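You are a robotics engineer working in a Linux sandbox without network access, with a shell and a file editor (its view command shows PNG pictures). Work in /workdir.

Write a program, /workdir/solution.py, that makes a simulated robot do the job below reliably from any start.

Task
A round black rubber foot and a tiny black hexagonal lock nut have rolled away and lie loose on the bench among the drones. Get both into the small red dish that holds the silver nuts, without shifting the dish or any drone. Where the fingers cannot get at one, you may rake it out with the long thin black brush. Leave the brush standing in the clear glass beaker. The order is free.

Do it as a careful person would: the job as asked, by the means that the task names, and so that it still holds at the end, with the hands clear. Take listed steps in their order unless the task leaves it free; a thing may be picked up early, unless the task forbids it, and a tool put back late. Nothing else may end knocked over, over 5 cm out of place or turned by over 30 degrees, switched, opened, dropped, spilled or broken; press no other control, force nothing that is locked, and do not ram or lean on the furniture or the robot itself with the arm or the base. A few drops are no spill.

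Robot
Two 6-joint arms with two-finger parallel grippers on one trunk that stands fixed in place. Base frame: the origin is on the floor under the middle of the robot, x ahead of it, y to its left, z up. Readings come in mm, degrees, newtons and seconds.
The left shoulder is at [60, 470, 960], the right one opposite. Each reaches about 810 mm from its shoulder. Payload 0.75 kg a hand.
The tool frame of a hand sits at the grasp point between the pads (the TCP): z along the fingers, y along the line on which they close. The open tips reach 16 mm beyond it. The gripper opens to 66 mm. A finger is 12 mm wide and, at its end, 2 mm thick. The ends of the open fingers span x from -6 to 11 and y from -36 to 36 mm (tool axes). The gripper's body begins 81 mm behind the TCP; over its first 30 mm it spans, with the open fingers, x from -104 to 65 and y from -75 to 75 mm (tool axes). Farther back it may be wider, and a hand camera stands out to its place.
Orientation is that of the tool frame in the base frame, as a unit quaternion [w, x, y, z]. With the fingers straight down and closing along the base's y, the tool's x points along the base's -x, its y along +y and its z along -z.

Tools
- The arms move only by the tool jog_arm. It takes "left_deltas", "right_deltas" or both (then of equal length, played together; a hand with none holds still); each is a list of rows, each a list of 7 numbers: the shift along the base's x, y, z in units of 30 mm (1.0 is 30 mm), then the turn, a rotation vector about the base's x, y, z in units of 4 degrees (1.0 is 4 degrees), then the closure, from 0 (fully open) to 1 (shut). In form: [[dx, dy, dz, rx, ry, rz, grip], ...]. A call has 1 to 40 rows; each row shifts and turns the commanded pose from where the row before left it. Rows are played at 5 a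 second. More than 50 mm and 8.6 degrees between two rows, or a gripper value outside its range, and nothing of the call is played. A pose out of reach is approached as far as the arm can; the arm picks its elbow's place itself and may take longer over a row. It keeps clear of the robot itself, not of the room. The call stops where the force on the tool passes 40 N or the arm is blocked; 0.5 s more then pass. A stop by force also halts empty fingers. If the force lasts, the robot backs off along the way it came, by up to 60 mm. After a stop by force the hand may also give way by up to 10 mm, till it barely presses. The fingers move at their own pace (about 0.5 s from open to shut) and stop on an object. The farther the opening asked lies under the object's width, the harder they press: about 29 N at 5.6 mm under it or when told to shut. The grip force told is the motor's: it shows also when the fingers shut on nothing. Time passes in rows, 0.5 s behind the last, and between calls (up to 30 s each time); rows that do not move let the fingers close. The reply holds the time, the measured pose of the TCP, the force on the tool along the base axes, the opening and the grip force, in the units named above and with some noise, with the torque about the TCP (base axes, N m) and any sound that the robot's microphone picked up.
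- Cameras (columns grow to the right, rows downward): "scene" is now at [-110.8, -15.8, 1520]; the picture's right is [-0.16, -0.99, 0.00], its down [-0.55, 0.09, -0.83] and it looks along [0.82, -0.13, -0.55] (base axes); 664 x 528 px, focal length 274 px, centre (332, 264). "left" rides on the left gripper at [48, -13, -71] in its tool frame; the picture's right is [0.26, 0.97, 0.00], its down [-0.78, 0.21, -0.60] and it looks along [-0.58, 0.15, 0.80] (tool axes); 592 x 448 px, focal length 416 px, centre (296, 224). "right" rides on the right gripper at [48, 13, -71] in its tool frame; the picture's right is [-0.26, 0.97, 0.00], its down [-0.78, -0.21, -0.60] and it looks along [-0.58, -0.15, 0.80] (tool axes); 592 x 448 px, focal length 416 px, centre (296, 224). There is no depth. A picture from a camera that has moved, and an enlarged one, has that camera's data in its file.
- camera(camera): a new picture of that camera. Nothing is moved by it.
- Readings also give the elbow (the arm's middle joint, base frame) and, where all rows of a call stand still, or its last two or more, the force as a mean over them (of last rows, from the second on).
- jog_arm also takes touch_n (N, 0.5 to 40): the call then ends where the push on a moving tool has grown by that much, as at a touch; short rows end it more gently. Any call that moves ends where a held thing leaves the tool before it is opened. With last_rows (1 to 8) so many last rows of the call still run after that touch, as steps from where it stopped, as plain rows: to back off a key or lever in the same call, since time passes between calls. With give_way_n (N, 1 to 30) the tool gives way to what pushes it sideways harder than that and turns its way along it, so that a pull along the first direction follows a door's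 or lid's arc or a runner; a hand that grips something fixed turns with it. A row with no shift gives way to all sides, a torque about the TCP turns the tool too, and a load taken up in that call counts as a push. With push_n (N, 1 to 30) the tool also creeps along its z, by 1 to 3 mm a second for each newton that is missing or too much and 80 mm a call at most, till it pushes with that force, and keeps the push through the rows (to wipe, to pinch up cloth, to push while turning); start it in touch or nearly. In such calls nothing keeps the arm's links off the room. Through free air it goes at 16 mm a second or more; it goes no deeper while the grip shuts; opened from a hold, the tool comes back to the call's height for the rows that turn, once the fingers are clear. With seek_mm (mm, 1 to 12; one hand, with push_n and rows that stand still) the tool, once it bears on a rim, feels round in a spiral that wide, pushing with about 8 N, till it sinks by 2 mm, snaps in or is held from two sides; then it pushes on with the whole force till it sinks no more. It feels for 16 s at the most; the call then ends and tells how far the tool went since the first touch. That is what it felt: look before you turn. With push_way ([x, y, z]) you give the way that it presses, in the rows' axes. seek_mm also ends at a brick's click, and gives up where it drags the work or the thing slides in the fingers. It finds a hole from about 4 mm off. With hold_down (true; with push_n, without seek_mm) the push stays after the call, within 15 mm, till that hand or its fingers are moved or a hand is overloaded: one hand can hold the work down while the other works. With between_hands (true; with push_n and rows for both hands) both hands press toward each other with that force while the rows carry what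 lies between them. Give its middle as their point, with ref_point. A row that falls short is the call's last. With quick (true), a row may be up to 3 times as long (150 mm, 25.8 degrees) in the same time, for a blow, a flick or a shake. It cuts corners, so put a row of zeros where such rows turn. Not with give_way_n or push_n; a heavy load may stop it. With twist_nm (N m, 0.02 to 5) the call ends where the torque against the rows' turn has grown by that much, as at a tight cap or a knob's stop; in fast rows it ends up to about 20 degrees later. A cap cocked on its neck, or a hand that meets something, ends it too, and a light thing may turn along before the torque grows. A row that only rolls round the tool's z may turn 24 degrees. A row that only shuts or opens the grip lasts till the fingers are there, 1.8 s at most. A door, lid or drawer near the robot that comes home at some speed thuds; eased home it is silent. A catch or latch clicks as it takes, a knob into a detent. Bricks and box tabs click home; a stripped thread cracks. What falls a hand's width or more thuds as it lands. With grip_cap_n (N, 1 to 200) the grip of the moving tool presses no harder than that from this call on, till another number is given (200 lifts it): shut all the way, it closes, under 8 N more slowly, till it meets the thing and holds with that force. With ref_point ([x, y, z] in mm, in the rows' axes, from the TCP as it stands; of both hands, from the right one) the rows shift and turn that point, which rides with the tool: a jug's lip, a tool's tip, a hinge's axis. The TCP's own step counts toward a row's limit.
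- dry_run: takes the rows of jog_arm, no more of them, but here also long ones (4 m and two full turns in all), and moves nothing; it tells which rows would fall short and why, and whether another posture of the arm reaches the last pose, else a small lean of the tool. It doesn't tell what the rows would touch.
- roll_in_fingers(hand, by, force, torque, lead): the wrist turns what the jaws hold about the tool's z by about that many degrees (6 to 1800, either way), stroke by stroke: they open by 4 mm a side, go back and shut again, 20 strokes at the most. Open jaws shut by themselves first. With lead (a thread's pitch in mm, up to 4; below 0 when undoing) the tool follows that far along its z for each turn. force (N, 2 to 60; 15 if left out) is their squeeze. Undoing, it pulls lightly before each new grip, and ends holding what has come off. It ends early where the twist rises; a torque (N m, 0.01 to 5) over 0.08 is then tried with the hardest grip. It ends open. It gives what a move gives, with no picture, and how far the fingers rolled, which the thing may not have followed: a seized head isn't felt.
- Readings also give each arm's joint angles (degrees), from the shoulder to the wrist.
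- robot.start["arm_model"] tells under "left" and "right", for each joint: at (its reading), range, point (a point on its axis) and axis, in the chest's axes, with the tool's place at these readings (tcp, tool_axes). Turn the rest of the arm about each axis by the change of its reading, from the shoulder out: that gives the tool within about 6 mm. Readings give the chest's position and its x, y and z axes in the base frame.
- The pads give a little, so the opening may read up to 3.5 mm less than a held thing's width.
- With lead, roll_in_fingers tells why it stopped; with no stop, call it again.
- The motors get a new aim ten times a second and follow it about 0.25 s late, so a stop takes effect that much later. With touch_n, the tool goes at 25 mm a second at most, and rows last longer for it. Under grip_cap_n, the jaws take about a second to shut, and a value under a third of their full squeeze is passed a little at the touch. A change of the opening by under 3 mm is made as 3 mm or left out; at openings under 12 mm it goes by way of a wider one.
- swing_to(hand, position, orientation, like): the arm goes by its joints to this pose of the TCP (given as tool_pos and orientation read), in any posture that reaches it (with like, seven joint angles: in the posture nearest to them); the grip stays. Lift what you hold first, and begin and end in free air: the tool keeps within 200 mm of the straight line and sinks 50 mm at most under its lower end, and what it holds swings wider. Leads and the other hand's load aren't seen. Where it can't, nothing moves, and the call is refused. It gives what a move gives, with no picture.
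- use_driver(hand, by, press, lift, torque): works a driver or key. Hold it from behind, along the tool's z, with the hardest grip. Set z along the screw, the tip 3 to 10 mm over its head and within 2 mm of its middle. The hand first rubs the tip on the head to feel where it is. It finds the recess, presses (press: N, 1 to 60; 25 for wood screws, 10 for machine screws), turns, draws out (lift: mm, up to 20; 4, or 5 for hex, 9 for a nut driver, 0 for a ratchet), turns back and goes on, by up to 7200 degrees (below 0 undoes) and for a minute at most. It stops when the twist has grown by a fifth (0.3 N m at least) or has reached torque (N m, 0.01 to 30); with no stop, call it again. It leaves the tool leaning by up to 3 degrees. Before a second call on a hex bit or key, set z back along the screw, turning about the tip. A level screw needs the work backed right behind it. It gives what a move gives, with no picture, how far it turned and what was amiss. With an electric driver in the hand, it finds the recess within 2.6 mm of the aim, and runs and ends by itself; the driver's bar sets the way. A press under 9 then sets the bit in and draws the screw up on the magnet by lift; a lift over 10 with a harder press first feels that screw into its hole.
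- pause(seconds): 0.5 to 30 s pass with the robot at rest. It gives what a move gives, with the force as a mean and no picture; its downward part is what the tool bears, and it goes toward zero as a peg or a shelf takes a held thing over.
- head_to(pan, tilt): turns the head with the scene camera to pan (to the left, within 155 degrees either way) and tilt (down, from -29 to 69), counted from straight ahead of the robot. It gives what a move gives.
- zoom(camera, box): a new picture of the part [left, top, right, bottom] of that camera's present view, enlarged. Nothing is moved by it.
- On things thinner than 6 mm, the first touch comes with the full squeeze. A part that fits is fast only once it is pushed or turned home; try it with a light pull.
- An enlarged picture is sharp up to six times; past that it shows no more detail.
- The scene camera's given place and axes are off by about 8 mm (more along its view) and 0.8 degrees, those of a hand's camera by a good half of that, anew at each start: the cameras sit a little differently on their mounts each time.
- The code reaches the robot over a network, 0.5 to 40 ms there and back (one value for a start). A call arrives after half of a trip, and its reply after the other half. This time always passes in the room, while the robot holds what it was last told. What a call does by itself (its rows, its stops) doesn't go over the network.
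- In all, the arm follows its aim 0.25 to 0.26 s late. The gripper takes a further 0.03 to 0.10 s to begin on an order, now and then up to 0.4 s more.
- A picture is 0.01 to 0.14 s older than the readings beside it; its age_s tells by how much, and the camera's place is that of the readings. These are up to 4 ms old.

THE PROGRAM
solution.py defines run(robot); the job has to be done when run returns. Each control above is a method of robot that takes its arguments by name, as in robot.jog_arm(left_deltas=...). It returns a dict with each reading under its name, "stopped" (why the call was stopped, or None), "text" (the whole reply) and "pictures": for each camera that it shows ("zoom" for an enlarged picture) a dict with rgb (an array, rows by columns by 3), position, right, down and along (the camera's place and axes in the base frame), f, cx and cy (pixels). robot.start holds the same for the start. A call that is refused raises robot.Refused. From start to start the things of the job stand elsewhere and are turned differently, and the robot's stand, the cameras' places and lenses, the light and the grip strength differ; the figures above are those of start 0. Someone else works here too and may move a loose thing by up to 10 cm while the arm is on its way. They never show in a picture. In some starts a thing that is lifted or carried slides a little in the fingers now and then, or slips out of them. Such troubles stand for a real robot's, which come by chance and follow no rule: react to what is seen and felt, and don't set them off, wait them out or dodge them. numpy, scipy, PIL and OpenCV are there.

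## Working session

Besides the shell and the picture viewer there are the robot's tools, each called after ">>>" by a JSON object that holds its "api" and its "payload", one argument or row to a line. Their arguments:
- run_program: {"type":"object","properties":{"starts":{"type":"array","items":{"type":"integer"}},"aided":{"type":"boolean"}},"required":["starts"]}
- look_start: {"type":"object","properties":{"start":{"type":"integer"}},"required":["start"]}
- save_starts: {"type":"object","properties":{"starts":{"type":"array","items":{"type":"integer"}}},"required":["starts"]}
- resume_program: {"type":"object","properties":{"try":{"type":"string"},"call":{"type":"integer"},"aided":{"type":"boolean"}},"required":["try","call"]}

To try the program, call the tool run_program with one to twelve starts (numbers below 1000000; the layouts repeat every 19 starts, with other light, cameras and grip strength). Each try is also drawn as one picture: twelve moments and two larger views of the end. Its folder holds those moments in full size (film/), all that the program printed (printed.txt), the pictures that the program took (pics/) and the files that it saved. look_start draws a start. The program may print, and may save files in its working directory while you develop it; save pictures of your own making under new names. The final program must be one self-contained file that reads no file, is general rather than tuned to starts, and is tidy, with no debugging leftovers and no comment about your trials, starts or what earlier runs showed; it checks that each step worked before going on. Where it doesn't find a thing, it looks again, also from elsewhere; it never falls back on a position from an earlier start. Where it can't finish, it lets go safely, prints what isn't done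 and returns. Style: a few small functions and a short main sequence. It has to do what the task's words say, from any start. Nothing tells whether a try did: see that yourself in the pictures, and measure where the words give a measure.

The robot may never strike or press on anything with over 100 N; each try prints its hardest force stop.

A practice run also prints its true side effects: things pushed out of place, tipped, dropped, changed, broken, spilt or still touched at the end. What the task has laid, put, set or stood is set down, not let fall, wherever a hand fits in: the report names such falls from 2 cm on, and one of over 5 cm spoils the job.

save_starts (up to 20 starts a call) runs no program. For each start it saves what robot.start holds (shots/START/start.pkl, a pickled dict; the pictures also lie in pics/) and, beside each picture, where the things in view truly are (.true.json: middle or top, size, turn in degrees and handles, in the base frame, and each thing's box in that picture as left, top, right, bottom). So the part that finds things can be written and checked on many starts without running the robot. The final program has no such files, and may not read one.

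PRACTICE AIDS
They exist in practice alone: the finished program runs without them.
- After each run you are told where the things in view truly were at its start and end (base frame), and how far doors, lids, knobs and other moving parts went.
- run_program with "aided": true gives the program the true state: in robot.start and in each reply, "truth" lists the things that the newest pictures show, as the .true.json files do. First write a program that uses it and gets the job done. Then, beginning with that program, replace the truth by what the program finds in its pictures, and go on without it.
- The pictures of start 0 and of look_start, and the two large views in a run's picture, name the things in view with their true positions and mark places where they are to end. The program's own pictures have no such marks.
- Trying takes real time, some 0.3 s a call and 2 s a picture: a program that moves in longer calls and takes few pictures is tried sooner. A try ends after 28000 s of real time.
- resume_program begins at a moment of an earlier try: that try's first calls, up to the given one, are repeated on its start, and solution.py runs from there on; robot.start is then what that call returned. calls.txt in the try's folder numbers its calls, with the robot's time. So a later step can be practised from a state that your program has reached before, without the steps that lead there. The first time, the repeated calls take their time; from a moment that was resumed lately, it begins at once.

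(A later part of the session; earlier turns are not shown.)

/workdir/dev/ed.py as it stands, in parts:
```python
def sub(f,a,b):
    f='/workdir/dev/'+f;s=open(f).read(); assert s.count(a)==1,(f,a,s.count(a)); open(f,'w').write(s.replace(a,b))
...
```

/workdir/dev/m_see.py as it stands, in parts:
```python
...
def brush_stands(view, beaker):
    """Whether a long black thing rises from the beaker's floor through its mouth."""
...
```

View /tmp/a.png

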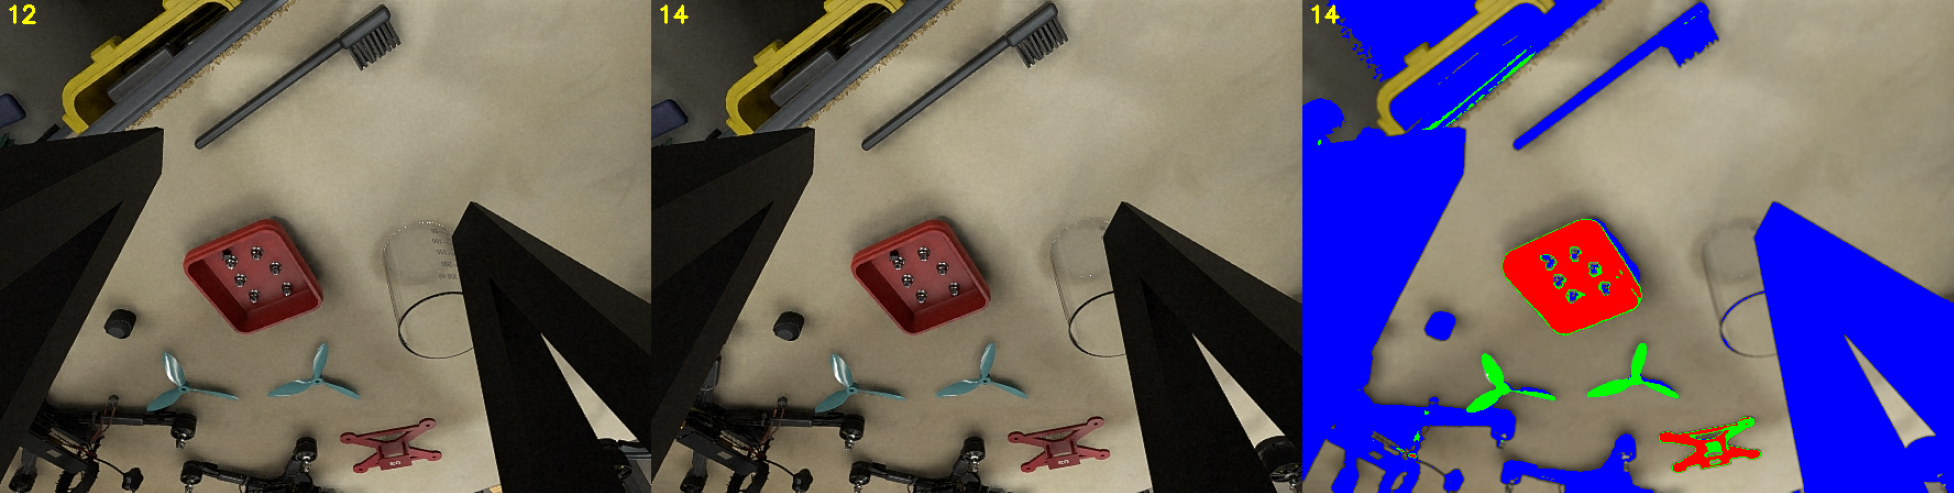

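```bash
cd /workdir/dev; wc -l *.py; cat m_head.py m_see.py
```

```text
   30 base0.py
   11 calls.py
   18 cols.py
    4 ed.py
   31 exp.py
   26 kin0.py
   32 lagan.py
   15 lib.py
  192 m_arm.py
   56 m_head.py
  347 m_job.py
  217 m_see.py
   39 m_view.py
   24 mos.py
   25 pnp0.py
   18 replay.py
    7 show.py
   41 spy.py
   23 tips.py
   28 x1.py
   36 x2.py
   13 x3.py
 1233 total
"""Put the rubber foot and the lock nut into the red dish and stand the brush in the beaker."""
from collections import namedtuple

import cv2
import numpy as np
from scipy.optimize import least_squares
from scipy.spatial import ConvexHull, KDTree
from scipy.spatial.transform import Rotation

Thing = namedtuple("Thing", "name width height area hover lift rings")  # mm; area of its outline; lift to carry it
Dish = namedtuple("Dish", "middle rot seen misfit")       # seen: mm of its outline that fit
Sight = namedtuple("Sight", "place heading view")
Load = namedtuple("Load", "thing pos rot base")           # the pose of the pick; the thing's base in the tool frame
NUT = Thing("lock nut", 11, 8, 77, 1.2, 62, ((5, 0), (5.1, 0.9), (4.1, 5.2), (3, 7.7)))
FOOT = Thing("rubber foot", 25, 23, 570, 9, 55, ((9, 0), (11.6, 4), (11.8, 17.3), (5.8, 21.8)))
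BRUSH = Thing("brush", 9, 12, 2400, 1.2, 205, None)
THINGS = NUT, FOOT, BRUSH
BENCH, RIM = 900.0, 995.0                                    # heights; RIM is the beaker's
BEAKER_RADIUS = 35
NECK = 21                                                   # from the bristles to the grip
HANDLE = 130                                                # from the brush's end to its bristles

UP = np.array([0.0, 0.0, 1.0])
BACK = np.array([0.3, 0.0, -1.0])                           # way out from a thing that keeps it in sight, tool frame
GAP = 20                                                    # how much wider than a thing the fingers open
MAX_TRIES = 3
FULL_OPEN = 66.0
JOINT_LOW = np.array([-170, -95, 30, -170, 12, -168])
JOINT_HIGH = np.array([170, 66, 165, 170, 122, 168])
FRICTION = np.array([0.13, 1.0, 0.42, 0.1, 0.25, 0.15])     # degrees by which a moving joint trails
SAG = np.array([0, -1.15, -0.25, 0, -0.05, 0])              # degrees by which the weight pulls it off
FINGER_EDGE = np.array([np.vstack([np.linspace(start, end, 14) + way * np.array(out) for start, end, out in (
    ([7, 4.9, 16], [14, 8.9, -6], [0.4, 0.4, 0.6]), ([7, 0, 16], [-1.8, 0, 16], [0, -0.8, 0.3]),
    ([-1.8, 0, 16], [-8.4, 1.8, -6], [0, -0.9, 0]))]) for way in (-1, 1)])   # inside and outside a fingertip's outline


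class Trouble(Exception):
    """A step did not work; the caller looks again and retries."""


def turn(axes, degrees):
    return Rotation.from_euler(axes, degrees, degrees=True).as_matrix()


def tool_rot(heading, tilt):
    """Fingers down, then tilted toward heading; the camera rides on the side behind them."""
    return turn("ZY", [heading, 180 - tilt])


def bearing(vector):
    return np.degrees(np.arctan2(vector[1], vector[0]))


def circle(radius, count=36):
    angles = np.linspace(0, 2 * np.pi, count, endpoint=False)
    return radius * np.c_[np.cos(angles), np.sin(angles), np.zeros(count)]


def disc(radius):
    return cv2.getStructuringElement(cv2.MORPH_ELLIPSE, (2 * int(radius) + 1,) * 2)


def outlines(mask):
    """The outline of each patch of a mask, also of those that lie in another's hole."""
    found, tree = cv2.findContours(mask.astype(np.uint8), cv2.RETR_CCOMP, cv2.CHAIN_APPROX_NONE)
    return [points[:, 0] for i, points in enumerate(found) if tree[0, i, 3] < 0 and len(points) > 12]


def filled(outline, shape):
    return cv2.fillPoly(np.zeros(shape, np.uint8), [np.rint(outline).astype(np.int32)], 1) > 0


class View:
    """A picture with its camera, sorted into bare bench, black things and red things."""

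    def __init__(self, picture):
        self.eye = np.array(picture["position"], float)
        self.axes = np.array([picture["right"], picture["down"], picture["along"]])
        self.f, self.middle = picture["f"], np.array([picture["cx"], picture["cy"]]) - 0.5
        self.rgb = cv2.GaussianBlur(picture["rgb"].astype(np.float32), (0, 0), 0.9) + 2
        self.size = np.array(self.rgb.shape[1::-1])
        self.shown = np.ones(self.rgb.shape[:2], bool)
        r, g, b = self.rgb.transpose(2, 0, 1)
        beige = (g > 70) & (g > 0.8 * r) & (b > 0.55 * r) & (b < 0.98 * r)
        r, g, b = (self.rgb / (np.median(self.rgb[beige], axis=0) if beige.any() else 150)).transpose(2, 0, 1)
        light = cv2.morphologyEx(cv2.resize(g, None, fx=0.125, fy=0.125, interpolation=cv2.INTER_AREA), cv2.MORPH_CLOSE, disc(14))
        self.shade = g / np.maximum(cv2.resize(cv2.blur(light, (5, 5)), tuple(self.size)), 0.55)
        self.ridge = cv2.morphologyEx(self.shade, cv2.MORPH_BLACKHAT, disc(3))
        tone = self.shade * (1 - 1.6 * np.clip(b / r - 1.05, 0, 0.22))
        coloured = (r > 1.25 * g + 0.03) | (g > 1.25 * r + 0.03)
        self.red = r > 1.55 * g + 0.04
        self.black = (tone < 0.36) & ~coloured
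        self.bare = (tone >= 0.36) & ~coloured & ((b < 1.25 * r + 0.02) | (self.rgb[..., 0] > 235))

    def keep(self, shown):
        """Leave out all but this part of the picture."""
        self.shown, self.black, self.red = shown, self.black & shown, self.red & shown
        return self

    def project(self, points):
        local = (points - self.eye) @ self.axes.T
        return local[..., :2] / np.maximum(local[..., 2:], 1) * self.f + self.middle

    def rays(self, pixels):
        rays = (pixels - self.middle) / self.f @ self.axes[:2] + self.axes[2]
        return rays / np.linalg.norm(rays, axis=-1, keepdims=True)

    def on_level(self, pixels, z):
        """Where the rays through these pixels meet the height z."""
        rays = self.rays(pixels)
        return self.eye + rays * (z - self.eye[2]) / np.minimum(rays[..., 2:], -0.01)

    def scale(self, point):
        """Pixels to the millimetre around a point."""
        offset = point - self.eye
        return self.f * np.sqrt(np.linalg.norm(offset) / (offset @ self.axes[2]) ** 3)

    def sample(self, image, points):
        """What an image of this view holds where these points appear; zero outside it."""
        u, v = np.moveaxis(np.rint(self.project(points)).astype(int), -1, 0)
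        inside = (u >= 0) & (v >= 0) & (u < self.size[0]) & (v < self.size[1])
        return image[v * inside, u * inside] * inside


def grid(middle, half_x, half_y, z, step=1.0):
    x, y = np.meshgrid(np.arange(-half_x, half_x + step, step), np.arange(-half_y, half_y + step, step))
    return np.dstack([x + middle[0], y + middle[1], np.full(x.shape, z)])


def patches(view, mask, z):
    """Hull, place (at the height z) and area in mm2 of each patch that lies wholly in the picture."""
    for outline in outlines(mask):
        hull = cv2.convexHull(outline)[:, 0]
        moments = cv2.moments(hull)
        if moments["m00"] > 20 and (hull > 0).all() and (hull < view.size - 1).all():
            place = view.on_level(np.array([moments["m10"], moments["m01"]]) / moments["m00"], z)
            yield hull, place, moments["m00"] / view.scale(place) ** 2


def match_edges(view, pairs, places):
    """The place of a grid at which the pairs best straddle a dark thing's edge, and the share that do."""
    inner, outer = view.sample(np.log(view.rgb.max(axis=2)), places[:, :, None, None] + pairs).transpose(2, 0, 1, 3)
    score = cv2.GaussianBlur(np.clip(2 * (outer - inner), -1, 1).mean(axis=2), (0, 0), 1.2)
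    return places.reshape(-1, 3)[score.argmax()], score.max()


def match_lump(view, thing, base, within):
    """Where on the level of base the thing's outline fits best, and how well."""
    hull = cv2.convexHull(view.project(np.vstack([circle(radius) + base + z * UP for radius, z in thing.rings])).astype(np.float32))[:, 0]
    hull = np.vstack([hull, hull[:1]])
    run = np.r_[0, np.cumsum(np.linalg.norm(np.diff(hull, axis=0), axis=1))]
    outline = np.transpose([np.interp(np.arange(60) * run[-1] / 60, run, column) for column in hull.T])
    along = np.roll(outline, -1, axis=0) - np.roll(outline, 1, axis=0)
    middle = base + thing.height / 2 * UP
    out = along[:, ::-1] * [1, -1] / np.linalg.norm(along, axis=1, keepdims=True) * view.scale(middle) * (0.3 + thing.width / 35)
    pairs = view.eye + view.rays(np.array([outline - out, outline + out])) * np.linalg.norm(middle - view.eye) - base
    return match_edges(view, pairs, grid(base, within, within, base[2], 0.5))


def find_lumps(view, thing):
    """The black patches of the thing's size that no wire leads to, the likeliest first."""
    found = []
    for hull, place, area in patches(view, ~view.bare, BENCH + 0.45 * thing.height):
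        misfit = abs(np.log(area / thing.area))
        short, long = sorted(cv2.minAreaRect(hull)[1])
        if misfit < 0.6 and long < 1.6 * short:
            inside = filled(hull, view.black.shape)
            away = cv2.distanceTransform((~inside).astype(np.uint8), cv2.DIST_L2, 3) / view.scale(place)
            black, wire = view.black[inside].mean(), view.ridge[(away > 2.5) & (away < 6)].max()
            if black > 0.45 and wire < 0.4:
                found.append((misfit - black + 4 * wire, Sight(place * [1, 1, 0] + BENCH * UP, None, view)))
    return [sight for _, sight in sorted(found, key=lambda pair: pair[0])]


def find_brushes(view):
    """Long black patches with a head: where it begins on the handle's axis, and the heading from there to the end."""
    for outline in outlines(view.black):
        rim = view.on_level(outline, BENCH + 6)[:, :2]
        low, high = rim.min(axis=0), rim.max(axis=0)
        if not 90 < np.linalg.norm(high - low) < 260:
            continue
        places = grid((low + high) / 2, *(high - low) / 2, BENCH + 6, 0.5)
        points = handle = places[view.sample(filled(outline, view.black.shape), places)]
        for _ in range(3):
            if len(handle) < 1000:
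                break
            middle = handle.mean(axis=0)
            axis = np.linalg.eigh(np.cov(handle.T))[1][:, 2]
            along = (points - middle) @ axis
            slices = ((along - along.min()) / 2).astype(int)
            widths = np.bincount(slices) / 8
            wide = widths > np.median(widths) + 7
            handle = points[~wide[slices] & (widths[slices] > 0.7 * np.median(widths))]
        if len(handle) >= 1000 and 6 < np.median(widths) < 17 and 2 <= wide.sum() < 25 and (~wide).sum() > 35:
            head = along[wide[slices]]
            start = head[abs(head).argmin()]
            if abs(start) > 30:
                yield Sight(middle + start * axis - 6 * UP, bearing(-start * axis), view)


def find(view, thing):
    """All that looks like the thing on the part of the bench that the arms serve."""
    sights = find_brushes(view) if thing is BRUSH else find_lumps(view, thing)
    return [sight for sight in sights if 200 < sight.place[0] < 700 and abs(sight.place[1]) < 440]


def dish_ring(radius, z, count=24):
    """A level line round the dish, in its own frame; radius is that of the corners."""
    ring = circle(1, count) @ turn("z", 180 / count)
    return ring * radius + np.sign(ring) * [36.3, 31.7, 0] + z * UP


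def fit_dish(view, middle, yaw):
    """Fit the dish to the red outline, of which a part may be hidden."""
    outline = np.vstack([np.zeros((0, 2))] + [part for part in outlines(view.red) if len(part) > 100])
    outline = outline[np.linalg.norm(view.on_level(outline, middle[2] + 15) - middle, axis=1) < 130]
    outline = outline[((outline > 1) & (outline < view.size - 2)).all(axis=1)][::3]
    shell, scale = np.vstack([dish_ring(14.7, 8), dish_ring(15.4, 17), dish_ring(13.5, 22.2)]), view.scale(middle)

    def gaps(change, soft):
        sides = ConvexHull(view.project(shell @ turn("zxy", change[3:] + [yaw, 0, 0]).T + middle + change[:3])).equations
        outside = (outline @ sides[:, :2].T + sides[:, 2]).max(axis=1) / scale
        return np.r_[soft * np.arctan(outside / soft), change / [100, 100, 8, 20, 1, 1]]

    change = np.zeros(6)
    for soft in (8, 2, 0.5):
        fit = least_squares(gaps, change, args=(soft,), max_nfev=30)
        change = fit.x
    seen = (abs(fit.fun[:-6]) < 0.5).sum() * 3 / scale
    return Dish(middle + change[:3], turn("zxy", change[3:] + [yaw, 0, 0]), seen, fit.cost)


def find_dish(view):
    """The fitted dish, if the largest red patch has its size."""
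    for outline in sorted(outlines(view.red), key=cv2.contourArea)[-1:]:
        (x, y), sides, yaw = cv2.minAreaRect(view.on_level(outline, BENCH + 15)[:, :2].astype(np.float32))
        if 85 < min(sides) and max(sides) < 140:
            return min((fit_dish(view, np.array([x, y, BENCH]), yaw + extra) for extra in (0, 90)), key=lambda dish: dish.misfit)


def dish_contents(view, dish):
    """Rows of x, y (in the dish's frame), radius and 1 or 0 for the black and the other things in the dish."""
    mouth, scale = filled(view.project(dish_ring(10, 22) @ dish.rot.T + dish.middle), view.red.shape), view.scale(dish.middle)
    other = cv2.morphologyEx((mouth & ~view.red).astype(np.uint8), cv2.MORPH_CLOSE, disc(2 * scale))
    black = cv2.blur((mouth & view.black).astype(np.float32), (int(6 * scale),) * 2) > 0.55
    other = cv2.morphologyEx(other & ~cv2.dilate(black.astype(np.uint8), disc(2 * scale)), cv2.MORPH_OPEN, disc(1.5 * scale))
    rows = []
    for mask in (black, other):
        for hull, place, area in patches(view, mask, dish.middle[2] + 5.5):
            radius = max(np.sqrt(area / np.pi), 5.3)
            place = view.on_level(view.project(place), dish.middle[2] + 0.9 * radius + 1)
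            rows += [(*((place - dish.middle) @ dish.rot)[:2], radius, mask is black)] * int(area > 16)
    return np.reshape(rows, (-1, 4))


def find_beaker(view, middle, half_x, half_y):
    """The middle of the beaker's rim, which shows as a thin dark ring, or None."""
    places = grid(middle, half_x, half_y, RIM)
    lines = view.sample(np.clip(view.ridge / 0.1, 0, 1), places).astype(np.float32)
    off = abs(np.linalg.norm(grid([0, 0], 44, 44, 0), axis=2) - BEAKER_RADIUS)
    on, beside = off < 1, (off > 4) & (off < 8)
    score = cv2.filter2D(lines, -1, on / on.sum() - 1.5 * beside / beside.sum(), borderType=cv2.BORDER_CONSTANT)
    return places.reshape(-1, 3)[score.argmax()] if score.max() > 0.3 else None


def brush_stands(view, beaker):
    """Whether a long black thing rises from the beaker's floor through its mouth."""
    mouth = filled(view.project(beaker + circle(BEAKER_RADIUS + 3)), view.black.shape)
    for outline in outlines(view.black):
        away = np.linalg.norm((view.on_level(outline, BENCH + 8) - beaker)[:, :2], axis=1)
        if away.min() < BEAKER_RADIUS and away.max() > 80 and mouth[outline[:, 1], outline[:, 0]].any():
            return True
    return False
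```

```bash
cd /workdir/dev; cat m_arm.py
```

```text
class Arm:
    """One arm, steered joint by joint so that sag and friction can be allowed for."""

    def __init__(self, robot, side):
        self.robot, self.side = robot, side
        model = robot.start["arm_model"][side]
        shoulder, elbow, wrist = np.array(model["point"])[[1, 3, 5]]
        self.shoulder = shoulder + robot.start["chest position"]
        self.upper, self.fore = np.linalg.norm([elbow - shoulder, wrist - elbow], axis=1)
        self.hand = np.linalg.norm(model["tcp"] - wrist)
        self.crook = model["at"][3] - np.degrees(np.arccos((elbow - shoulder) @ (wrist - elbow) / self.upper / self.fore))
        self.sag, self.way, self.grip = SAG, np.zeros(6), 0.0
        self.read(robot.start)
        self.aim = self.pos, self.rot

    def fk(self, q):
        fore = turn("ZY", [q[0], q[1] + q[2]])
        rot = fore @ turn("ZYZ", q[3:])
        elbow = self.shoulder + self.upper * turn("ZY", [q[0], q[1] + self.crook])[:, 2]
        return elbow + self.fore * fore[:, 2] + self.hand * rot[:, 2], rot

    def ik(self, pos, rot):
        x, y, z = pos - self.hand * rot[:, 2] - self.shoulder
        cos = (x * x + y * y + z * z - self.upper ** 2 - self.fore ** 2) / (2 * self.upper * self.fore)
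        bend = np.arccos(np.clip(cos, -1, 1))
        lean = np.arctan2(np.hypot(x, y), z) - np.arctan2(self.fore * np.sin(bend), self.upper + self.fore * np.cos(bend))
        q = np.degrees([np.arctan2(y, x), lean, bend]) + [0, -self.crook, self.crook]
        wrist = Rotation.from_matrix(turn("ZY", [q[0], q[1] + q[2]]).T @ rot)
        return np.r_[q, wrist.as_euler("ZYZ", degrees=True)]

    def margin(self, pos, rot):
        """Degrees left to the nearest joint limit at this pose."""
        q = self.ik(pos, rot)
        return min((q - JOINT_LOW).min(), (JOINT_HIGH - q).min())

    def within_reach(self, pos, rot):
        """pos, drawn in toward the shoulder as far as the arm needs."""
        while self.ik(pos, rot)[2] < JOINT_LOW[2]:
            pos = pos + (self.shoulder - pos) * [0.01, 0.01, 0]
        return pos

    def read(self, reply):
        self.pos = np.array(reply[self.side + "_tool_pos"])
        self.rot = Rotation.from_quat(reply[self.side + "_orientation"], scalar_first=True).as_matrix()
        self.opening = reply[self.side + "_opening"]
        self.q = self.ik(self.pos, self.rot)

    def play(self, rows, **options):
        for first in range(0, len(rows), 40):
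            reply = self.robot.jog_arm(**{self.side + "_deltas": rows[first:first + 40]}, **options)
            self.read(reply)
            if reply["stopped"]:
                self.aim = self.pos, self.rot
                raise Trouble(f"the {self.side} arm stopped: {reply['stopped']}")

    def follow(self, path, free=True):
        """Play a list of joint postures, each aimed ahead by what the joints will trail."""
        before = self.q
        rows = []
        for q in path:
            self.way = np.where(abs(q - before) > 0.06, np.sign(q - before), self.way)
            pos, rot = self.fk(q + self.sag + FRICTION * self.way)
            spin = Rotation.from_matrix(rot @ self.aim[1].T).as_rotvec(degrees=True)
            step = np.r_[(pos - self.aim[0]) / 30, spin / 4]
            parts = int(max(np.linalg.norm(step[:3]) / 1.6, np.linalg.norm(step[3:]) / 2.1)) + 1
            rows += [[*(step / parts).tolist(), self.grip]] * parts
            self.aim, before = (pos, rot), q
        self.play(rows + [[0] * 6 + [self.grip]])
        if free:
            self.sag = self.sag + 0.4 * np.clip(path[-1] - self.q, -1, 1)

    def travel(self, pos, rot):
        """Go through free air, all joints in step."""
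        goal = self.ik(pos, rot)
        count = int(max(abs(goal - self.q).max() / 6, np.linalg.norm(pos - self.pos) / 30)) + 2
        self.follow(np.linspace(self.q, goal, count + 1)[1:])

    def line(self, pos, rot, step=15, free=True):
        """Go in a straight line; free is false where the tool may touch something."""
        if self.ik(pos, rot)[2] < 20:
            raise Trouble(f"the {self.side} arm cannot reach there")
        spin = Rotation.from_matrix(rot @ self.rot.T).as_rotvec()
        count = int(max(np.linalg.norm(pos - self.pos) / step, np.degrees(np.linalg.norm(spin)) / 5)) + 1
        self.follow([self.ik(self.pos + (pos - self.pos) * part, Rotation.from_rotvec(spin * part).as_matrix() @ self.rot)
                     for part in np.arange(1, count + 1) / count], free)

    def settle(self, pos, rot, within=1.5):
        """Go in a line, and again while the tool rests too far beside the goal."""
        for _ in range(4):
            self.line(pos, rot, 10)
            if np.linalg.norm((pos - self.pos)[:2]) < within:
                break

    def nudge(self, up):
        self.aim = self.aim[0] + up * UP, self.aim[1]
        self.play([[0, 0, float(up) / 30, 0, 0, 0, self.grip], [0] * 6 + [self.grip]])

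    def lower_to(self, pos, rot):
        """Come down to pos from above, so that the joints' friction holds no surprise at the end."""
        self.settle(pos + 12 * UP, rot)
        self.line(pos + 5 * UP, rot, 3, free=False)
        for _ in range(2):
            if self.pos[2] > pos[2] + 0.5:
                self.nudge(max(pos[2] - self.pos[2], -6))

    def touch_down(self):
        """Sink in short steps till something holds the tool up, then ease off."""
        start = self.pos[2]
        lags = []
        for depth in range(2, 37, 2):
            self.nudge(-2)
            lag = self.pos[2] - (start - depth)
            lags.append(lag)
            if lag > 2.5:
                dbg('touch', np.array(lags), _spy.last[self.side + '_wrist_force'])
                return self.nudge(lag)
        raise Trouble("nothing was felt below the tool")

    def open_to(self, width, **options):
        self.grip = 1 - float(width) / FULL_OPEN
        self.play([[0] * 6 + [self.grip]] * 2, **options)

    def park(self):
        """Lift the hand out of the head camera's view; this also tells where the motors aim."""
        pos, rot = self.shoulder + [200, -0.08 * self.shoulder[1], 270], tool_rot(0, 15)
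        self.travel(pos, rot)
        quat = Rotation.from_matrix(rot).as_quat(scalar_first=True)
        self.read(self.robot.swing_to(hand=self.side, position=pos.tolist(), orientation=quat.tolist()))
        self.aim, self.sag = (pos, rot), SAG


class Hand(Arm):
    """An arm with its camera and what it holds."""

    def __init__(self, robot, side):
        super().__init__(robot, side)
        self.mount_error = np.zeros(3)
        self.load = None

    def look(self):
        """A picture, its camera moved to where the fingertips show that it truly sits."""
        view = View(self.robot.camera(camera=self.side)["pictures"][self.side])
        if self.load is None:
            shifts = grid([0, 0], 9, 9, 0, 0.3) @ (self.rot @ turn("y", -27)).T
            pairs = (FINGER_EDGE + [0, self.opening / 2, 0])
            found, scores = zip(*(match_edges(view, pairs * [1, side, 1] @ self.rot.T, self.pos + shifts) for side in (-1, 1)))
            if min(scores) > 0.62:
                nearer = (found[1] - found[0]) @ self.rot[:, 1] / (self.opening + 5)
                self.mount_error = (self.pos - np.mean(found, axis=0) + nearer * (self.pos + 10 * self.rot[:, 2] - view.eye)) @ self.rot
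            dbg('mount', self.mount_error, np.array(scores) * 100)
        view.eye += self.rot @ self.mount_error
        return view

    def look_down_at(self, place):
        """A picture from well above, without the fingers."""
        rot = tool_rot(bearing(place - self.shoulder), 0)
        self.travel(self.within_reach(place + rot @ [75, 0, -260], rot), rot)
        view = self.look()
        tips = self.pos + (FINGER_EDGE[1, [0, 14, 27]] + [0, self.opening / 2, 0]) * [[[1, -1, 1]], [[1, 1, 1]]] @ self.rot.T
        left, right = view.project(tips)
        width, height = view.size
        return view.keep(filled(np.vstack([[0, 0], [0, left[0, 1] + 30], left, [left[2, 0], height], [right[2, 0] + 60, height], right[::-1], [width, right[0, 1] - 10], [width, 0]]), view.shown.shape))

    def tip_height(self):
        return (self.pos + hand_points(self.opening) @ self.rot.T)[:, 2].min()

    def holds(self, thing):
        return 0.55 * thing.width < self.opening < 1.15 * thing.width + 3

    def check_hold(self):
        if not self.holds(self.load.thing):
            raise Trouble(f"the {self.load.thing.name} slipped")

    def let_go(self, wider):
        self.load = None
        self.open_to(min(self.opening + wider, FULL_OPEN))

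    def withdraw(self):
        """Put back whatever is still held, and park with open fingers."""
        if self.load and self.holds(self.load.thing):
            thing, pos, rot, _ = self.load
            self.line(np.r_[self.pos[:2], max(self.pos[2], pos[2] + thing.lift)], self.rot)
            self.travel(pos + thing.lift * UP, rot)
            self.line(pos + 10 * UP, rot)
            self.touch_down()
        if self.grip == 1:
            self.let_go(12)
        self.line(self.within_reach(np.r_[self.pos[:2] - 30 * self.rot[:2, 2], max(self.pos[2], RIM + 70)], self.rot), self.rot, 25)
        self.grip = 0.0
        self.park()
```

```bash
cd /workdir/dev; cat m_job.py; cat spy.py; cat build.sh; cat ed.py
```

```text
def hand_points(opening):
    """Points on the fingers and under the gripper's body, in the tool frame."""
    fingers = [(2.5 + x * (4.5 + 0.35 * up), side * (opening / 2 + 2 + 0.2 * up), 16 - up)
               for up in (0, 4, 8, 14, 20, 30, 45, 65) for x in (-1, 0, 1) for side in (-1, 1)]
    return np.vstack([fingers, grid([-20, 0], 85, 76.5, -81, 17).reshape(-1, 3), grid([65, 0], 0, 76.5, -111, 17).reshape(-1, 3)])


def head_view(robot):
    """The whole bench top, enlarged in three parts that are set side by side."""
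    whole = View(robot.camera(camera="scene")["pictures"]["scene"])
    top, bottom = whole.project(np.array([[730, 0, RIM], [220, 0, BENCH]]))[:, 1]
    width = 83 * np.ceil((bottom - top) / 66 * 2) / 2
    lefts = whole.size[0] / 2 + width * np.array([-1.5, -0.5, 0.5])
    parts = [robot.zoom(camera="scene", box=[left, top, left + width, top + width * 66 / 83])["pictures"]["zoom"] for left in lefts]
    view = View(dict(parts[0], rgb=np.hstack([part["rgb"] for part in parts])))
    labels = cv2.connectedComponents(view.bare.astype(np.uint8), connectivity=4)[1]
    return whole, view.keep(np.maximum.accumulate((labels == np.bincount(labels[labels > 0]).argmax())[::-1])[::-1])


def close_up(robot, whole, point, half):
    u, v = whole.project(point)
    half = half * whole.scale(point)
    return View(robot.zoom(camera="scene", box=[u - half, v - 0.795 * half, u + half, v + 0.795 * half])["pictures"]["zoom"])


class Bench:
    """What the cameras show of the bench; the head's is asked first, with both hands parked."""

    def __init__(self, robot):
        self.whole, self.view = head_view(robot)
        self.beaker, self.dish, self.contents = None, None, None
        self.sights, self.placed = {thing: [] for thing in THINGS}, set()
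        self.add(self.view, lambda: close_up(robot, self.whole, self.dish_place, 150))

    def add(self, view, nearer=None):
        """Take from this view what is not yet known."""
        if self.beaker is None:
            self.beaker = find_beaker(view, [500, 150], 230, 400)
        if self.beaker is not None and brush_stands(view, self.beaker):
            self.placed.add(BRUSH)
        if dish := find_dish(view):
            if self.dish is None:
                self.dish, self.dish_place = dish, view.on_level(view.project(dish.middle), BENCH)
            contents = dish_contents(nearer() if nearer else view, dish)
            self.contents = contents if self.contents is None else self.contents
            self.placed |= {FOOT if radius > 9 else NUT for _, _, radius, black in contents if black}
            dbg('contents', contents.round().astype(int).tolist())
        for thing in THINGS:
            self.sights[thing] += find(view, thing)
        dbg('bench: beaker', self.beaker, 'dish', self.dish and self.dish_place, 'sights', [[s.place[:2] for s in v] for v in self.sights.values()], 'placed', [t.name for t in self.placed])

    def shows(self, thing):
        return thing in self.placed or self.sights[thing] and (self.beaker if thing is BRUSH else self.dish) is not None

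    def search(self, hands, thing):
        """Look from above with the hands' cameras till the thing and its goal are known."""
        for hand in hands:
            side = np.sign(hand.shoulder[1])
            places = [np.array([x, side * y, BENCH]) for x, y in ((420, 60), (420, 290), (570, 300), (570, 100))]
            for place in ([self.dish_place] if self.dish else []) + places:
                self.add(hand.look_down_at(place))
                if self.shows(thing):
                    break
            hand.park()
            if self.shows(thing):
                return
        raise Trouble(f"the {thing.name} or its goal is nowhere in sight")

    def obstacles(self, view, place):
        """Points that may belong to something other than the thing at this place."""
        labels = cv2.connectedComponents((view.shown & ~view.bare).astype(np.uint8))[1]
        clutter = (labels > 0) & ~np.isin(labels, view.sample(labels, circle(2.5) + place + 4 * UP))
        points = []
        for up in range(8, 90, 8):
            if up <= 16:
                places = grid(place, 180, 180, BENCH, 3).reshape(-1, 3)
            places = places[view.sample(clutter & ~view.red if up > 24 else clutter, places + up * UP)]
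            points.append(places + up * UP)
        if self.beaker is not None:
            points += [circle(BEAKER_RADIUS + 3) + self.beaker + up * UP for up in range(-90, 80 if BRUSH in self.placed else 1, 6)]
        return KDTree(np.vstack(points))


def crowding(obstacles, pos, rot, opening):
    """The room, in mm, that the hand would lack on its way in to this pose."""
    points = hand_points(opening) @ rot.T + pos
    return 20 - min(20, obstacles.query([points + back * rot @ BACK for back in (0, 15, 30, 45)], distance_upper_bound=20)[0].min())


def plan_lump(hands, bench, thing, sight):
    """The hand and turn that take the thing with the most room and, tilted about alike, reach the dish."""
    place, obstacles, plans = sight.place, bench.obstacles(sight.view, sight.place), []
    for hand in hands:
        outward = bearing(bench.dish_place - hand.shoulder)
        needed = next((tilt for tilt in range(0, 46, 5) if hand.margin(bench.dish_place + 30 * UP, tool_rot(outward, tilt)) > 0), None)
        for tilt in range(0, 46, 5) if needed is not None else []:
            for swing in range(-90, 91, 10) if tilt >= needed - (10 if thing is NUT else 0) else []:
                rot = tool_rot(bearing(place - hand.shoulder) + swing, tilt)
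                pos = grasp_pose(thing, place, rot)
                if min(hand.margin(pos, rot), hand.margin(first_look(pos, rot), rot)) > 4:
                    plans.append((crowding(obstacles, pos, rot, thing.width + GAP) + abs(swing) / 20 + tilt / 3, hand, rot, tilt, swing, needed))
    if not plans:
        raise Trouble(f"no hand reaches both the {thing.name} and the dish")
    best = min(plans, key=lambda plan: plan[0])
    dbg('plan', round(best[0], 1), best[1].side, best[3:])
    return best[1:3]


def plan_spot(hand, bench):
    """The free spot in the dish (in its frame) and the turn of the hand that keep clear of what lies there."""
    thing, _, picked, base = hand.load
    spots = grid([0, 0], 26, 20, 0).reshape(-1, 3)
    room = np.minimum(45 - abs(spots[:, 0]), 40 - abs(spots[:, 1]))
    wall = grid([0, 0], 48, 44, 0, 2).reshape(-1, 3)
    points = [wall[(abs(wall[:, 0]) > 45) | (abs(wall[:, 1]) > 40)] + up * UP for up in (6, 14, 22)]
    for x, y, radius, _ in bench.contents:
        room = np.minimum(room, np.hypot(spots[:, 0] - x, spots[:, 1] - y) - radius)
        points += [circle(radius - 0.8, 18) + [x, y, up] for up in range(4, int(1.8 * radius) + 2, 3)]
    if thing is NUT and FOOT not in bench.placed:
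        room = np.minimum(room, np.linalg.norm(spots - spots[room.argmax()], axis=1) - FOOT.width / 2 - 1)
    best = np.argsort(-room)[:1 if thing is FOOT else 150]
    inside, around, plans = KDTree(np.vstack(points)), bench.obstacles(bench.view, bench.dish_place), []
    for more in (0, 5, 10, 15, 20):
        for swing in range(-60, 61, 5):
            rot = tool_rot(bearing(bench.dish_place - hand.shoulder) + swing, np.degrees(np.arccos(-picked[2, 2])) + more)
            fingers = (hand_points(hand.opening + 6)[:36] - base) @ rot.T @ bench.dish.rot
            clear = inside.query(spots[best, None] + 2 * UP + fingers, distance_upper_bound=9)[0].min(axis=1)
            score = np.minimum(clear, 8) + np.minimum(room[best] - thing.width / 2, 6)
            spot = spots[best[score.argmax()]]
            pos = bench.dish_place + bench.dish.rot @ spot - rot @ base
            if hand.margin(pos + 30 * UP, rot) > 0:
                cost = crowding(around, pos, rot, hand.opening) / 2 + abs(swing) / 30 + more * thing.width / 60 - score.max()
                plans.append((cost, spot, rot, more, swing, clear[score.argmax()], room[best[score.argmax()]]))
    if not plans:
        raise Trouble("the dish is out of reach")
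    best = min(plans, key=lambda plan: plan[0])
    dbg('spot', best[1], 'cost,more,swing,clear,room', np.array([best[0], *best[3:]]))
    return best[1:3]


def upright(rot, heading):
    """The turn of a hand that took the lying brush at rot, once the brush's end points down."""
    return turn("ZY", [heading + 180, 90]) @ turn("z", -bearing(rot[:, 2] - rot[:, 0])) @ rot


def plan_brush(hands, bench, sight):
    """The hand and turn that take the brush next to its head, and the heading at which it goes into the beaker."""
    place, heading, view = sight
    obstacles, plans = bench.obstacles(view, place), []
    for hand in hands:
        for tilt in (20, 25, 30, 35):
            for lean in (0, -8, 8, -16, 16):
                rot = turn("ZXY", [heading, lean, 180 - tilt])
                pos = grasp_pose(BRUSH, place, rot)
                if min(hand.margin(pos, rot), hand.margin(first_look(pos, rot), rot), hand.margin(pos + 200 * UP, rot)) > 3:
                    for swing in range(-80, 81, 10):
                        inward = bearing(bench.beaker - hand.shoulder) + swing
                        if min(hand.margin(bench.beaker + up * UP, upright(rot, inward)) for up in (10, 130)) > 5:
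                            hides = max(0, 50 - abs(inward - bearing(bench.beaker - bench.view.eye)))
                            plans.append((crowding(obstacles, pos, rot, BRUSH.width + GAP) + abs(tilt - 30) / 5 + abs(lean) / 3 + abs(swing) / 20 + hides / 5, hand, rot, inward, tilt, lean, swing))
    if not plans:
        raise Trouble("no hand reaches both the brush and the beaker")
    best = min(plans, key=lambda plan: plan[0])
    dbg('plan', round(best[0], 1), best[1].side, best[3:])
    return best[1:4]


def grasp_pose(thing, place, rot):
    """Where the TCP belongs so that the ends of the pads lie on the thing."""
    pos = place - rot @ [2.5, 0, 12 if thing is FOOT else 14]
    if thing is BRUSH:
        pos += NECK * turn("z", bearing(rot[:, 2] - rot[:, 0]))[:, 0]
    return np.r_[pos[:2], place[2] + thing.hover - (hand_points(thing.width + GAP) @ rot[2]).min()]


def first_look(pos, rot):
    far = pos + 130 * rot @ BACK
    return np.r_[far[:2], max(far[2], RIM + 45)]


def locate(hand, thing, place, rot, within):
    """Find the thing anew with the hand's camera; for the brush, the hand's turn is set along it."""
    view = hand.look()
    sights = find(view, thing)
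    dbg('locate', thing.name, [(s.place - place)[:2] for s in sights], truth(thing.name, [s.place for s in sights]))
    for sight in sights:
        if np.linalg.norm(sight.place - place) < within:
            if thing is BRUSH:
                return sight.place, turn("z", sight.heading - bearing(rot[:, 2] - rot[:, 0])) @ rot, view
            return track(view, thing, sight.place, 8), rot, view
    raise Trouble(f"the {thing.name} is not where it was seen")


def track(view, thing, place, within):
    """Follow a lump by its edges, which also show in the hand's shadow."""
    new, score = match_lump(view, thing, place, within)
    dbg('track', new - place, round(100 * score))
    if score < 0.35:
        raise Trouble(f"the {thing.name} is no longer before the fingers")
    return new


def pick(hand, thing, place, rot):
    """Close in on the thing by sight, feel for the bench, grip and lift. Gives where the thing stood."""
    pos = first_look(grasp_pose(thing, place, rot), rot)
    hand.travel(np.r_[pos[:2], max(pos[2], RIM + 100)], rot)
    hand.line(pos, rot, 25)
    place, rot, view = locate(hand, thing, place, rot, 50)
    hand.grip = 1 - (thing.width + GAP) / FULL_OPEN
    hand.line(grasp_pose(thing, place, rot) + 45 * rot @ BACK, rot)
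    if thing is BRUSH:
        place, rot, view = locate(hand, thing, place, rot, 25)
    else:
        place = track(view := hand.look(), thing, place, 16)
    pos = grasp_pose(thing, place, rot)
    hand.lower_to(pos + (8 - thing.hover) * UP, rot)
    hand.touch_down()
    place = view.on_level(view.project(place), hand.tip_height())
    if abs(place[2] - BENCH) > 16:
        raise Trouble("the fingers met something other than the bench")
    for attempt in range(4):
        place = place if thing is BRUSH else track(hand.look(), thing, place, 11)
        pos = grasp_pose(thing, place, rot)
        dbg('level', round(place[2], 1), 'off', (pos - hand.pos) @ turn('z', bearing(rot[:, 2] - rot[:, 0])))
        if attempt and np.linalg.norm(pos - hand.pos) < 1 + thing.width / 10 or attempt == 3:
            break
        hand.line(hand.pos + 8 * UP, rot, 4, free=False)
        hand.lower_to(pos, rot)
    hand.open_to(0, grip_cap_n=6)
    dbg('soft', hand.opening, hand.pos - pos)
    hand.open_to(0, grip_cap_n=200)
    dbg('gripped', hand.opening, round(place[2], 1), _spy.last[hand.side + '_wrist_force'])
    if not hand.holds(thing):
        raise Trouble(f"the fingers missed the {thing.name}")
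    hand.load = Load(thing, hand.pos, hand.rot, (place - hand.pos) @ hand.rot * [1, 0, 1])
    hand.line(hand.pos + thing.lift * UP, rot)
    dbg('lifted', hand.opening, 'base', hand.load.base)
    hand.check_hold()
    return place


def put_in_dish(hand, bench, shift):
    """Carry the held thing to a free spot, aim by the dish's outline and set it down."""
    spot, rot = plan_spot(hand, bench)
    thing, base = hand.load.thing, hand.load.base
    middle, yaw = bench.dish_place + shift, bearing(bench.dish.rot[:, 0])
    pos = middle + turn("z", yaw) @ spot + 2 * UP - rot @ base
    for back, within in (([50, 0, -85], 40), ([30, 0, -50], 10)):
        hand.line(pos + rot @ back, rot, 20)
        hand.check_hold()
        dish = fit_dish(hand.look(), middle, yaw)
        twist = dish.rot @ turn("z", -yaw)
        dbg('dish', dish.middle - middle, 'twist', Rotation.from_matrix(twist).as_rotvec(degrees=True), 'seen', round(dish.seen), round(dish.misfit, 1), truth('nut dish', [dish.middle]))
        if dish.seen < 80 or np.linalg.norm(dish.middle - middle) > within:
            raise Trouble("the dish is not where it was seen")
        held = hand.pos + hand.rot @ base
        middle = held + (dish.middle - held) @ twist
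        pos = middle + turn("z", yaw) @ spot + 2 * UP - rot @ base
    hand.line(pos + 30 * UP, rot, 12)
    hand.check_hold()
    hand.lower_to(pos + 5 * UP, rot)
    dbg('above', hand.pos - pos, hand.opening, in_dish(thing.name, spot, hand))
    hand.touch_down()
    dbg('down', hand.pos - pos, in_dish(thing.name, spot, hand))
    hand.let_go(5 + thing.width / 8)
    hand.line(hand.pos + 40 * UP, rot, 8)
    dbg('left', in_dish(thing.name, spot, hand))


def brush_end(view, before, expected):
    """The point nearest to the expected one on the ray through the hanging brush's lower end, or None."""
    pixels = np.dstack(np.meshgrid(*map(np.arange, view.size)))
    new = view.black & ~before.sample(before.black, view.on_level(pixels, RIM))
    new = cv2.morphologyEx(new.astype(np.uint8), cv2.MORPH_OPEN, disc(2 * view.scale(expected))) > 0
    rays = view.rays(pixels[new])
    points = view.eye + rays * (rays @ (expected - view.eye))[:, None]
    points = points[np.linalg.norm(points - expected, axis=1) < 50]
    return points[np.argsort(points[:, 2])[:40]].mean(axis=0) if len(points) > 100 else None


def put_in_beaker(hand, bench, inward, shift):
    """Turn the brush upright, aim its end with the head camera, lower it to the floor and lean it over."""
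    robot, picked = hand.robot, hand.load.rot
    tip = hand.load.base + (HANDLE * turn("z", bearing(picked[:, 2] - picked[:, 0]))[:, 0] + 6 * UP) @ picked * [1, 0, 1]
    rot = upright(picked, inward)
    beaker = bench.beaker
    hand.travel(beaker + shift + 35 * UP - rot @ tip, rot)
    for attempt in range(4):
        hand.line(beaker + shift + 25 * UP - rot @ tip, rot)
        hand.check_hold()
        end = hand.pos + hand.rot @ tip
        view = close_up(robot, bench.whole, beaker, 190)
        beaker, seen = find_beaker(view, beaker, 120, 120), brush_end(view, bench.view, end - shift)
        dbg('beaker', beaker, 'end', seen, 'expected', end - shift, hand.opening, end_truth())
        if beaker is None or seen is None:
            raise Trouble("the brush cannot be aimed at the beaker")
        shift = end - seen
        if np.linalg.norm((beaker - seen)[:2]) < 8:
            break
    end = beaker + shift
    end[2] = BENCH + shift[2] + 3
    hand.line(end + 14 * UP - rot @ tip, rot, 10)
    hand.touch_down()
    dbg('floor', end_truth())
    end = hand.pos + hand.rot @ tip
    rot = turn("ZYZ", [inward, 12, -inward]) @ rot
    hand.line(end - rot @ tip, rot, 4, free=False)
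    dbg('leaned', end_truth())
    hand.let_go(16)
    hand.line(hand.pos - 60 * rot[:, 2], rot, 10)
    dbg('released', end_truth())


def run(robot):
    hands = [Hand(robot, side) for side in ("left", "right")]
    for hand in hands:
        hand.park()
    robot.head_to(pan=0, tilt=47)
    tries, done = dict.fromkeys(THINGS, 0), set()
    while True:
        bench = Bench(robot)
        done = bench.placed = bench.placed | {thing for thing in done if not bench.sights[thing]}
        thing = next((thing for thing in THINGS if thing not in done and tries[thing] < MAX_TRIES), None)
        if thing is None:
            break
        tries[thing] += 1
        hand = None
        try:
            if not bench.shows(thing):
                bench.search(hands, thing)
            if thing in done:
                continue
            sight = bench.sights[thing][0]
            if thing is BRUSH:
                hand, rot, inward = plan_brush(hands, bench, sight)
                put_in_beaker(hand, bench, inward, pick(hand, thing, sight.place, rot) - sight.place)
            else:
                hand, rot = plan_lump(hands, bench, thing, sight)
                put_in_dish(hand, bench, pick(hand, thing, sight.place, rot) - sight.place)
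        except Trouble as trouble:
            print("Trouble:", trouble)
        if hand:
            hand.withdraw()
    undone = [thing.name for thing in THINGS if thing not in done]
    print("Not done: " + ", ".join(undone) if undone else "All done.")

# ---------------- development only ----------------
import pickle as _pickle, time as _time, traceback as _tb
class Spy:
    def __init__(s, robot):
        s._r = robot; s.start = robot.start; s.Refused = robot.Refused; s.log = [('start', {}, robot.start)]; s.truth = {}; s._t(robot.start); s.last=robot.start
    def _t(s, r):
        for t in r.get('truth') or []:
            s.truth[t['name']] = t
    def note(s, tag, data): s.log.append((tag, data, None))
    def __getattr__(s, name):
        f = getattr(s._r, name)
        def call(**kw):
            r = f(**kw); s._t(r); s.log.append((name, kw, r))
            if 'clock' in r: s.last=r
            if r.get('stopped'): print('   STOP', name, r['stopped'])
            return r
        return call
    def dump(s): _pickle.dump(s.log, open('log.pkl', 'wb'))
def dbg(*a): print('[%d %.0f]'%(len(_spy.log)-1,_spy.last['clock']),*[str(x).replace('array','').replace('np.float64','') for x in a])
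def truth(name, found):
    t=_spy.truth.get({'brush':'flux brush'}.get(name,name))
    return t and ('true',t['centre'],t['tilt'],[(f-t['centre'])[:2] for f in found][:1])
def in_dish(name, spot, hand):
    t,d=_spy.truth.get(name),_spy.truth.get('nut dish')
    if t and d:
        p=(np.array(t['centre'])-d['centre'])@turn('z',d['yaw']); return 'err',min((p*s-spot for s in (1,-1)),key=lambda e:np.linalg.norm(e[:2]))[:2],'z',t['foot_top_z'][0],'tilt',t['tilt'],'dish',d['centre'][:2]
def end_truth():
    t,b=_spy.truth.get('flux brush'),_spy.truth.get('lab beaker')
    return t and b and ('brush-beaker',np.array(t['centre'])-b['centre'],t['foot_top_z'],'tilt',t['tilt'],'beaker',b['centre'],b['tilt'])
_run = run
def run(robot):
    np.set_printoptions(suppress=True, precision=1, linewidth=200)
    global _spy
    _spy = spy = Spy(robot)
    import sys
    out=sys.stdout; sys.stdout=open('dev.txt','w')
    try: _run(spy)
    except Exception: print(_tb.format_exc())
    finally:
        spy.dump(); sys.stdout.close(); sys.stdout=out
cd /workdir; cat dev/m_head.py dev/m_see.py dev/m_arm.py dev/m_job.py ${1:+dev/$1.py} dev/spy.py > solution.py; python -m py_compile solution.py
def sub(f,a,b):
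    f='/workdir/dev/'+f;s=open(f).read(); assert s.count(a)==1,(f,a,s.count(a)); open(f,'w').write(s.replace(a,b))
def between(f,a,b,new):
    f='/workdir/dev/'+f;s=open(f).read(); i=s.index(a); j=s.index(b,i+1) if b else len(s); open(f,'w').write(s[:i]+new+s[j:])
```

```bash
cd /workdir/dev; python - <<'E'
from ed import *
sub('m_job.py',"        if self.beaker is not None and brush_stands(view, self.beaker):","        if view is self.view and self.beaker is not None and brush_stands(view, self.beaker):")
sub('m_head.py',"MAX_TRIES = 3","MAX_TRIES = 4")
E
sh build.sh; cat > brief.sh <<'E'
# usage: brief.sh N pattern  (last N runs)
cd /workdir
for d in $(ls -d runs/* | tail -$1); do echo "== $d"; grep -E "${2:-Trouble|STOP|gripped|left |released|done|Error|plan}" $d/dev.txt | cut -c1-${3:-170}; done
E
```

```text
(no output)
```

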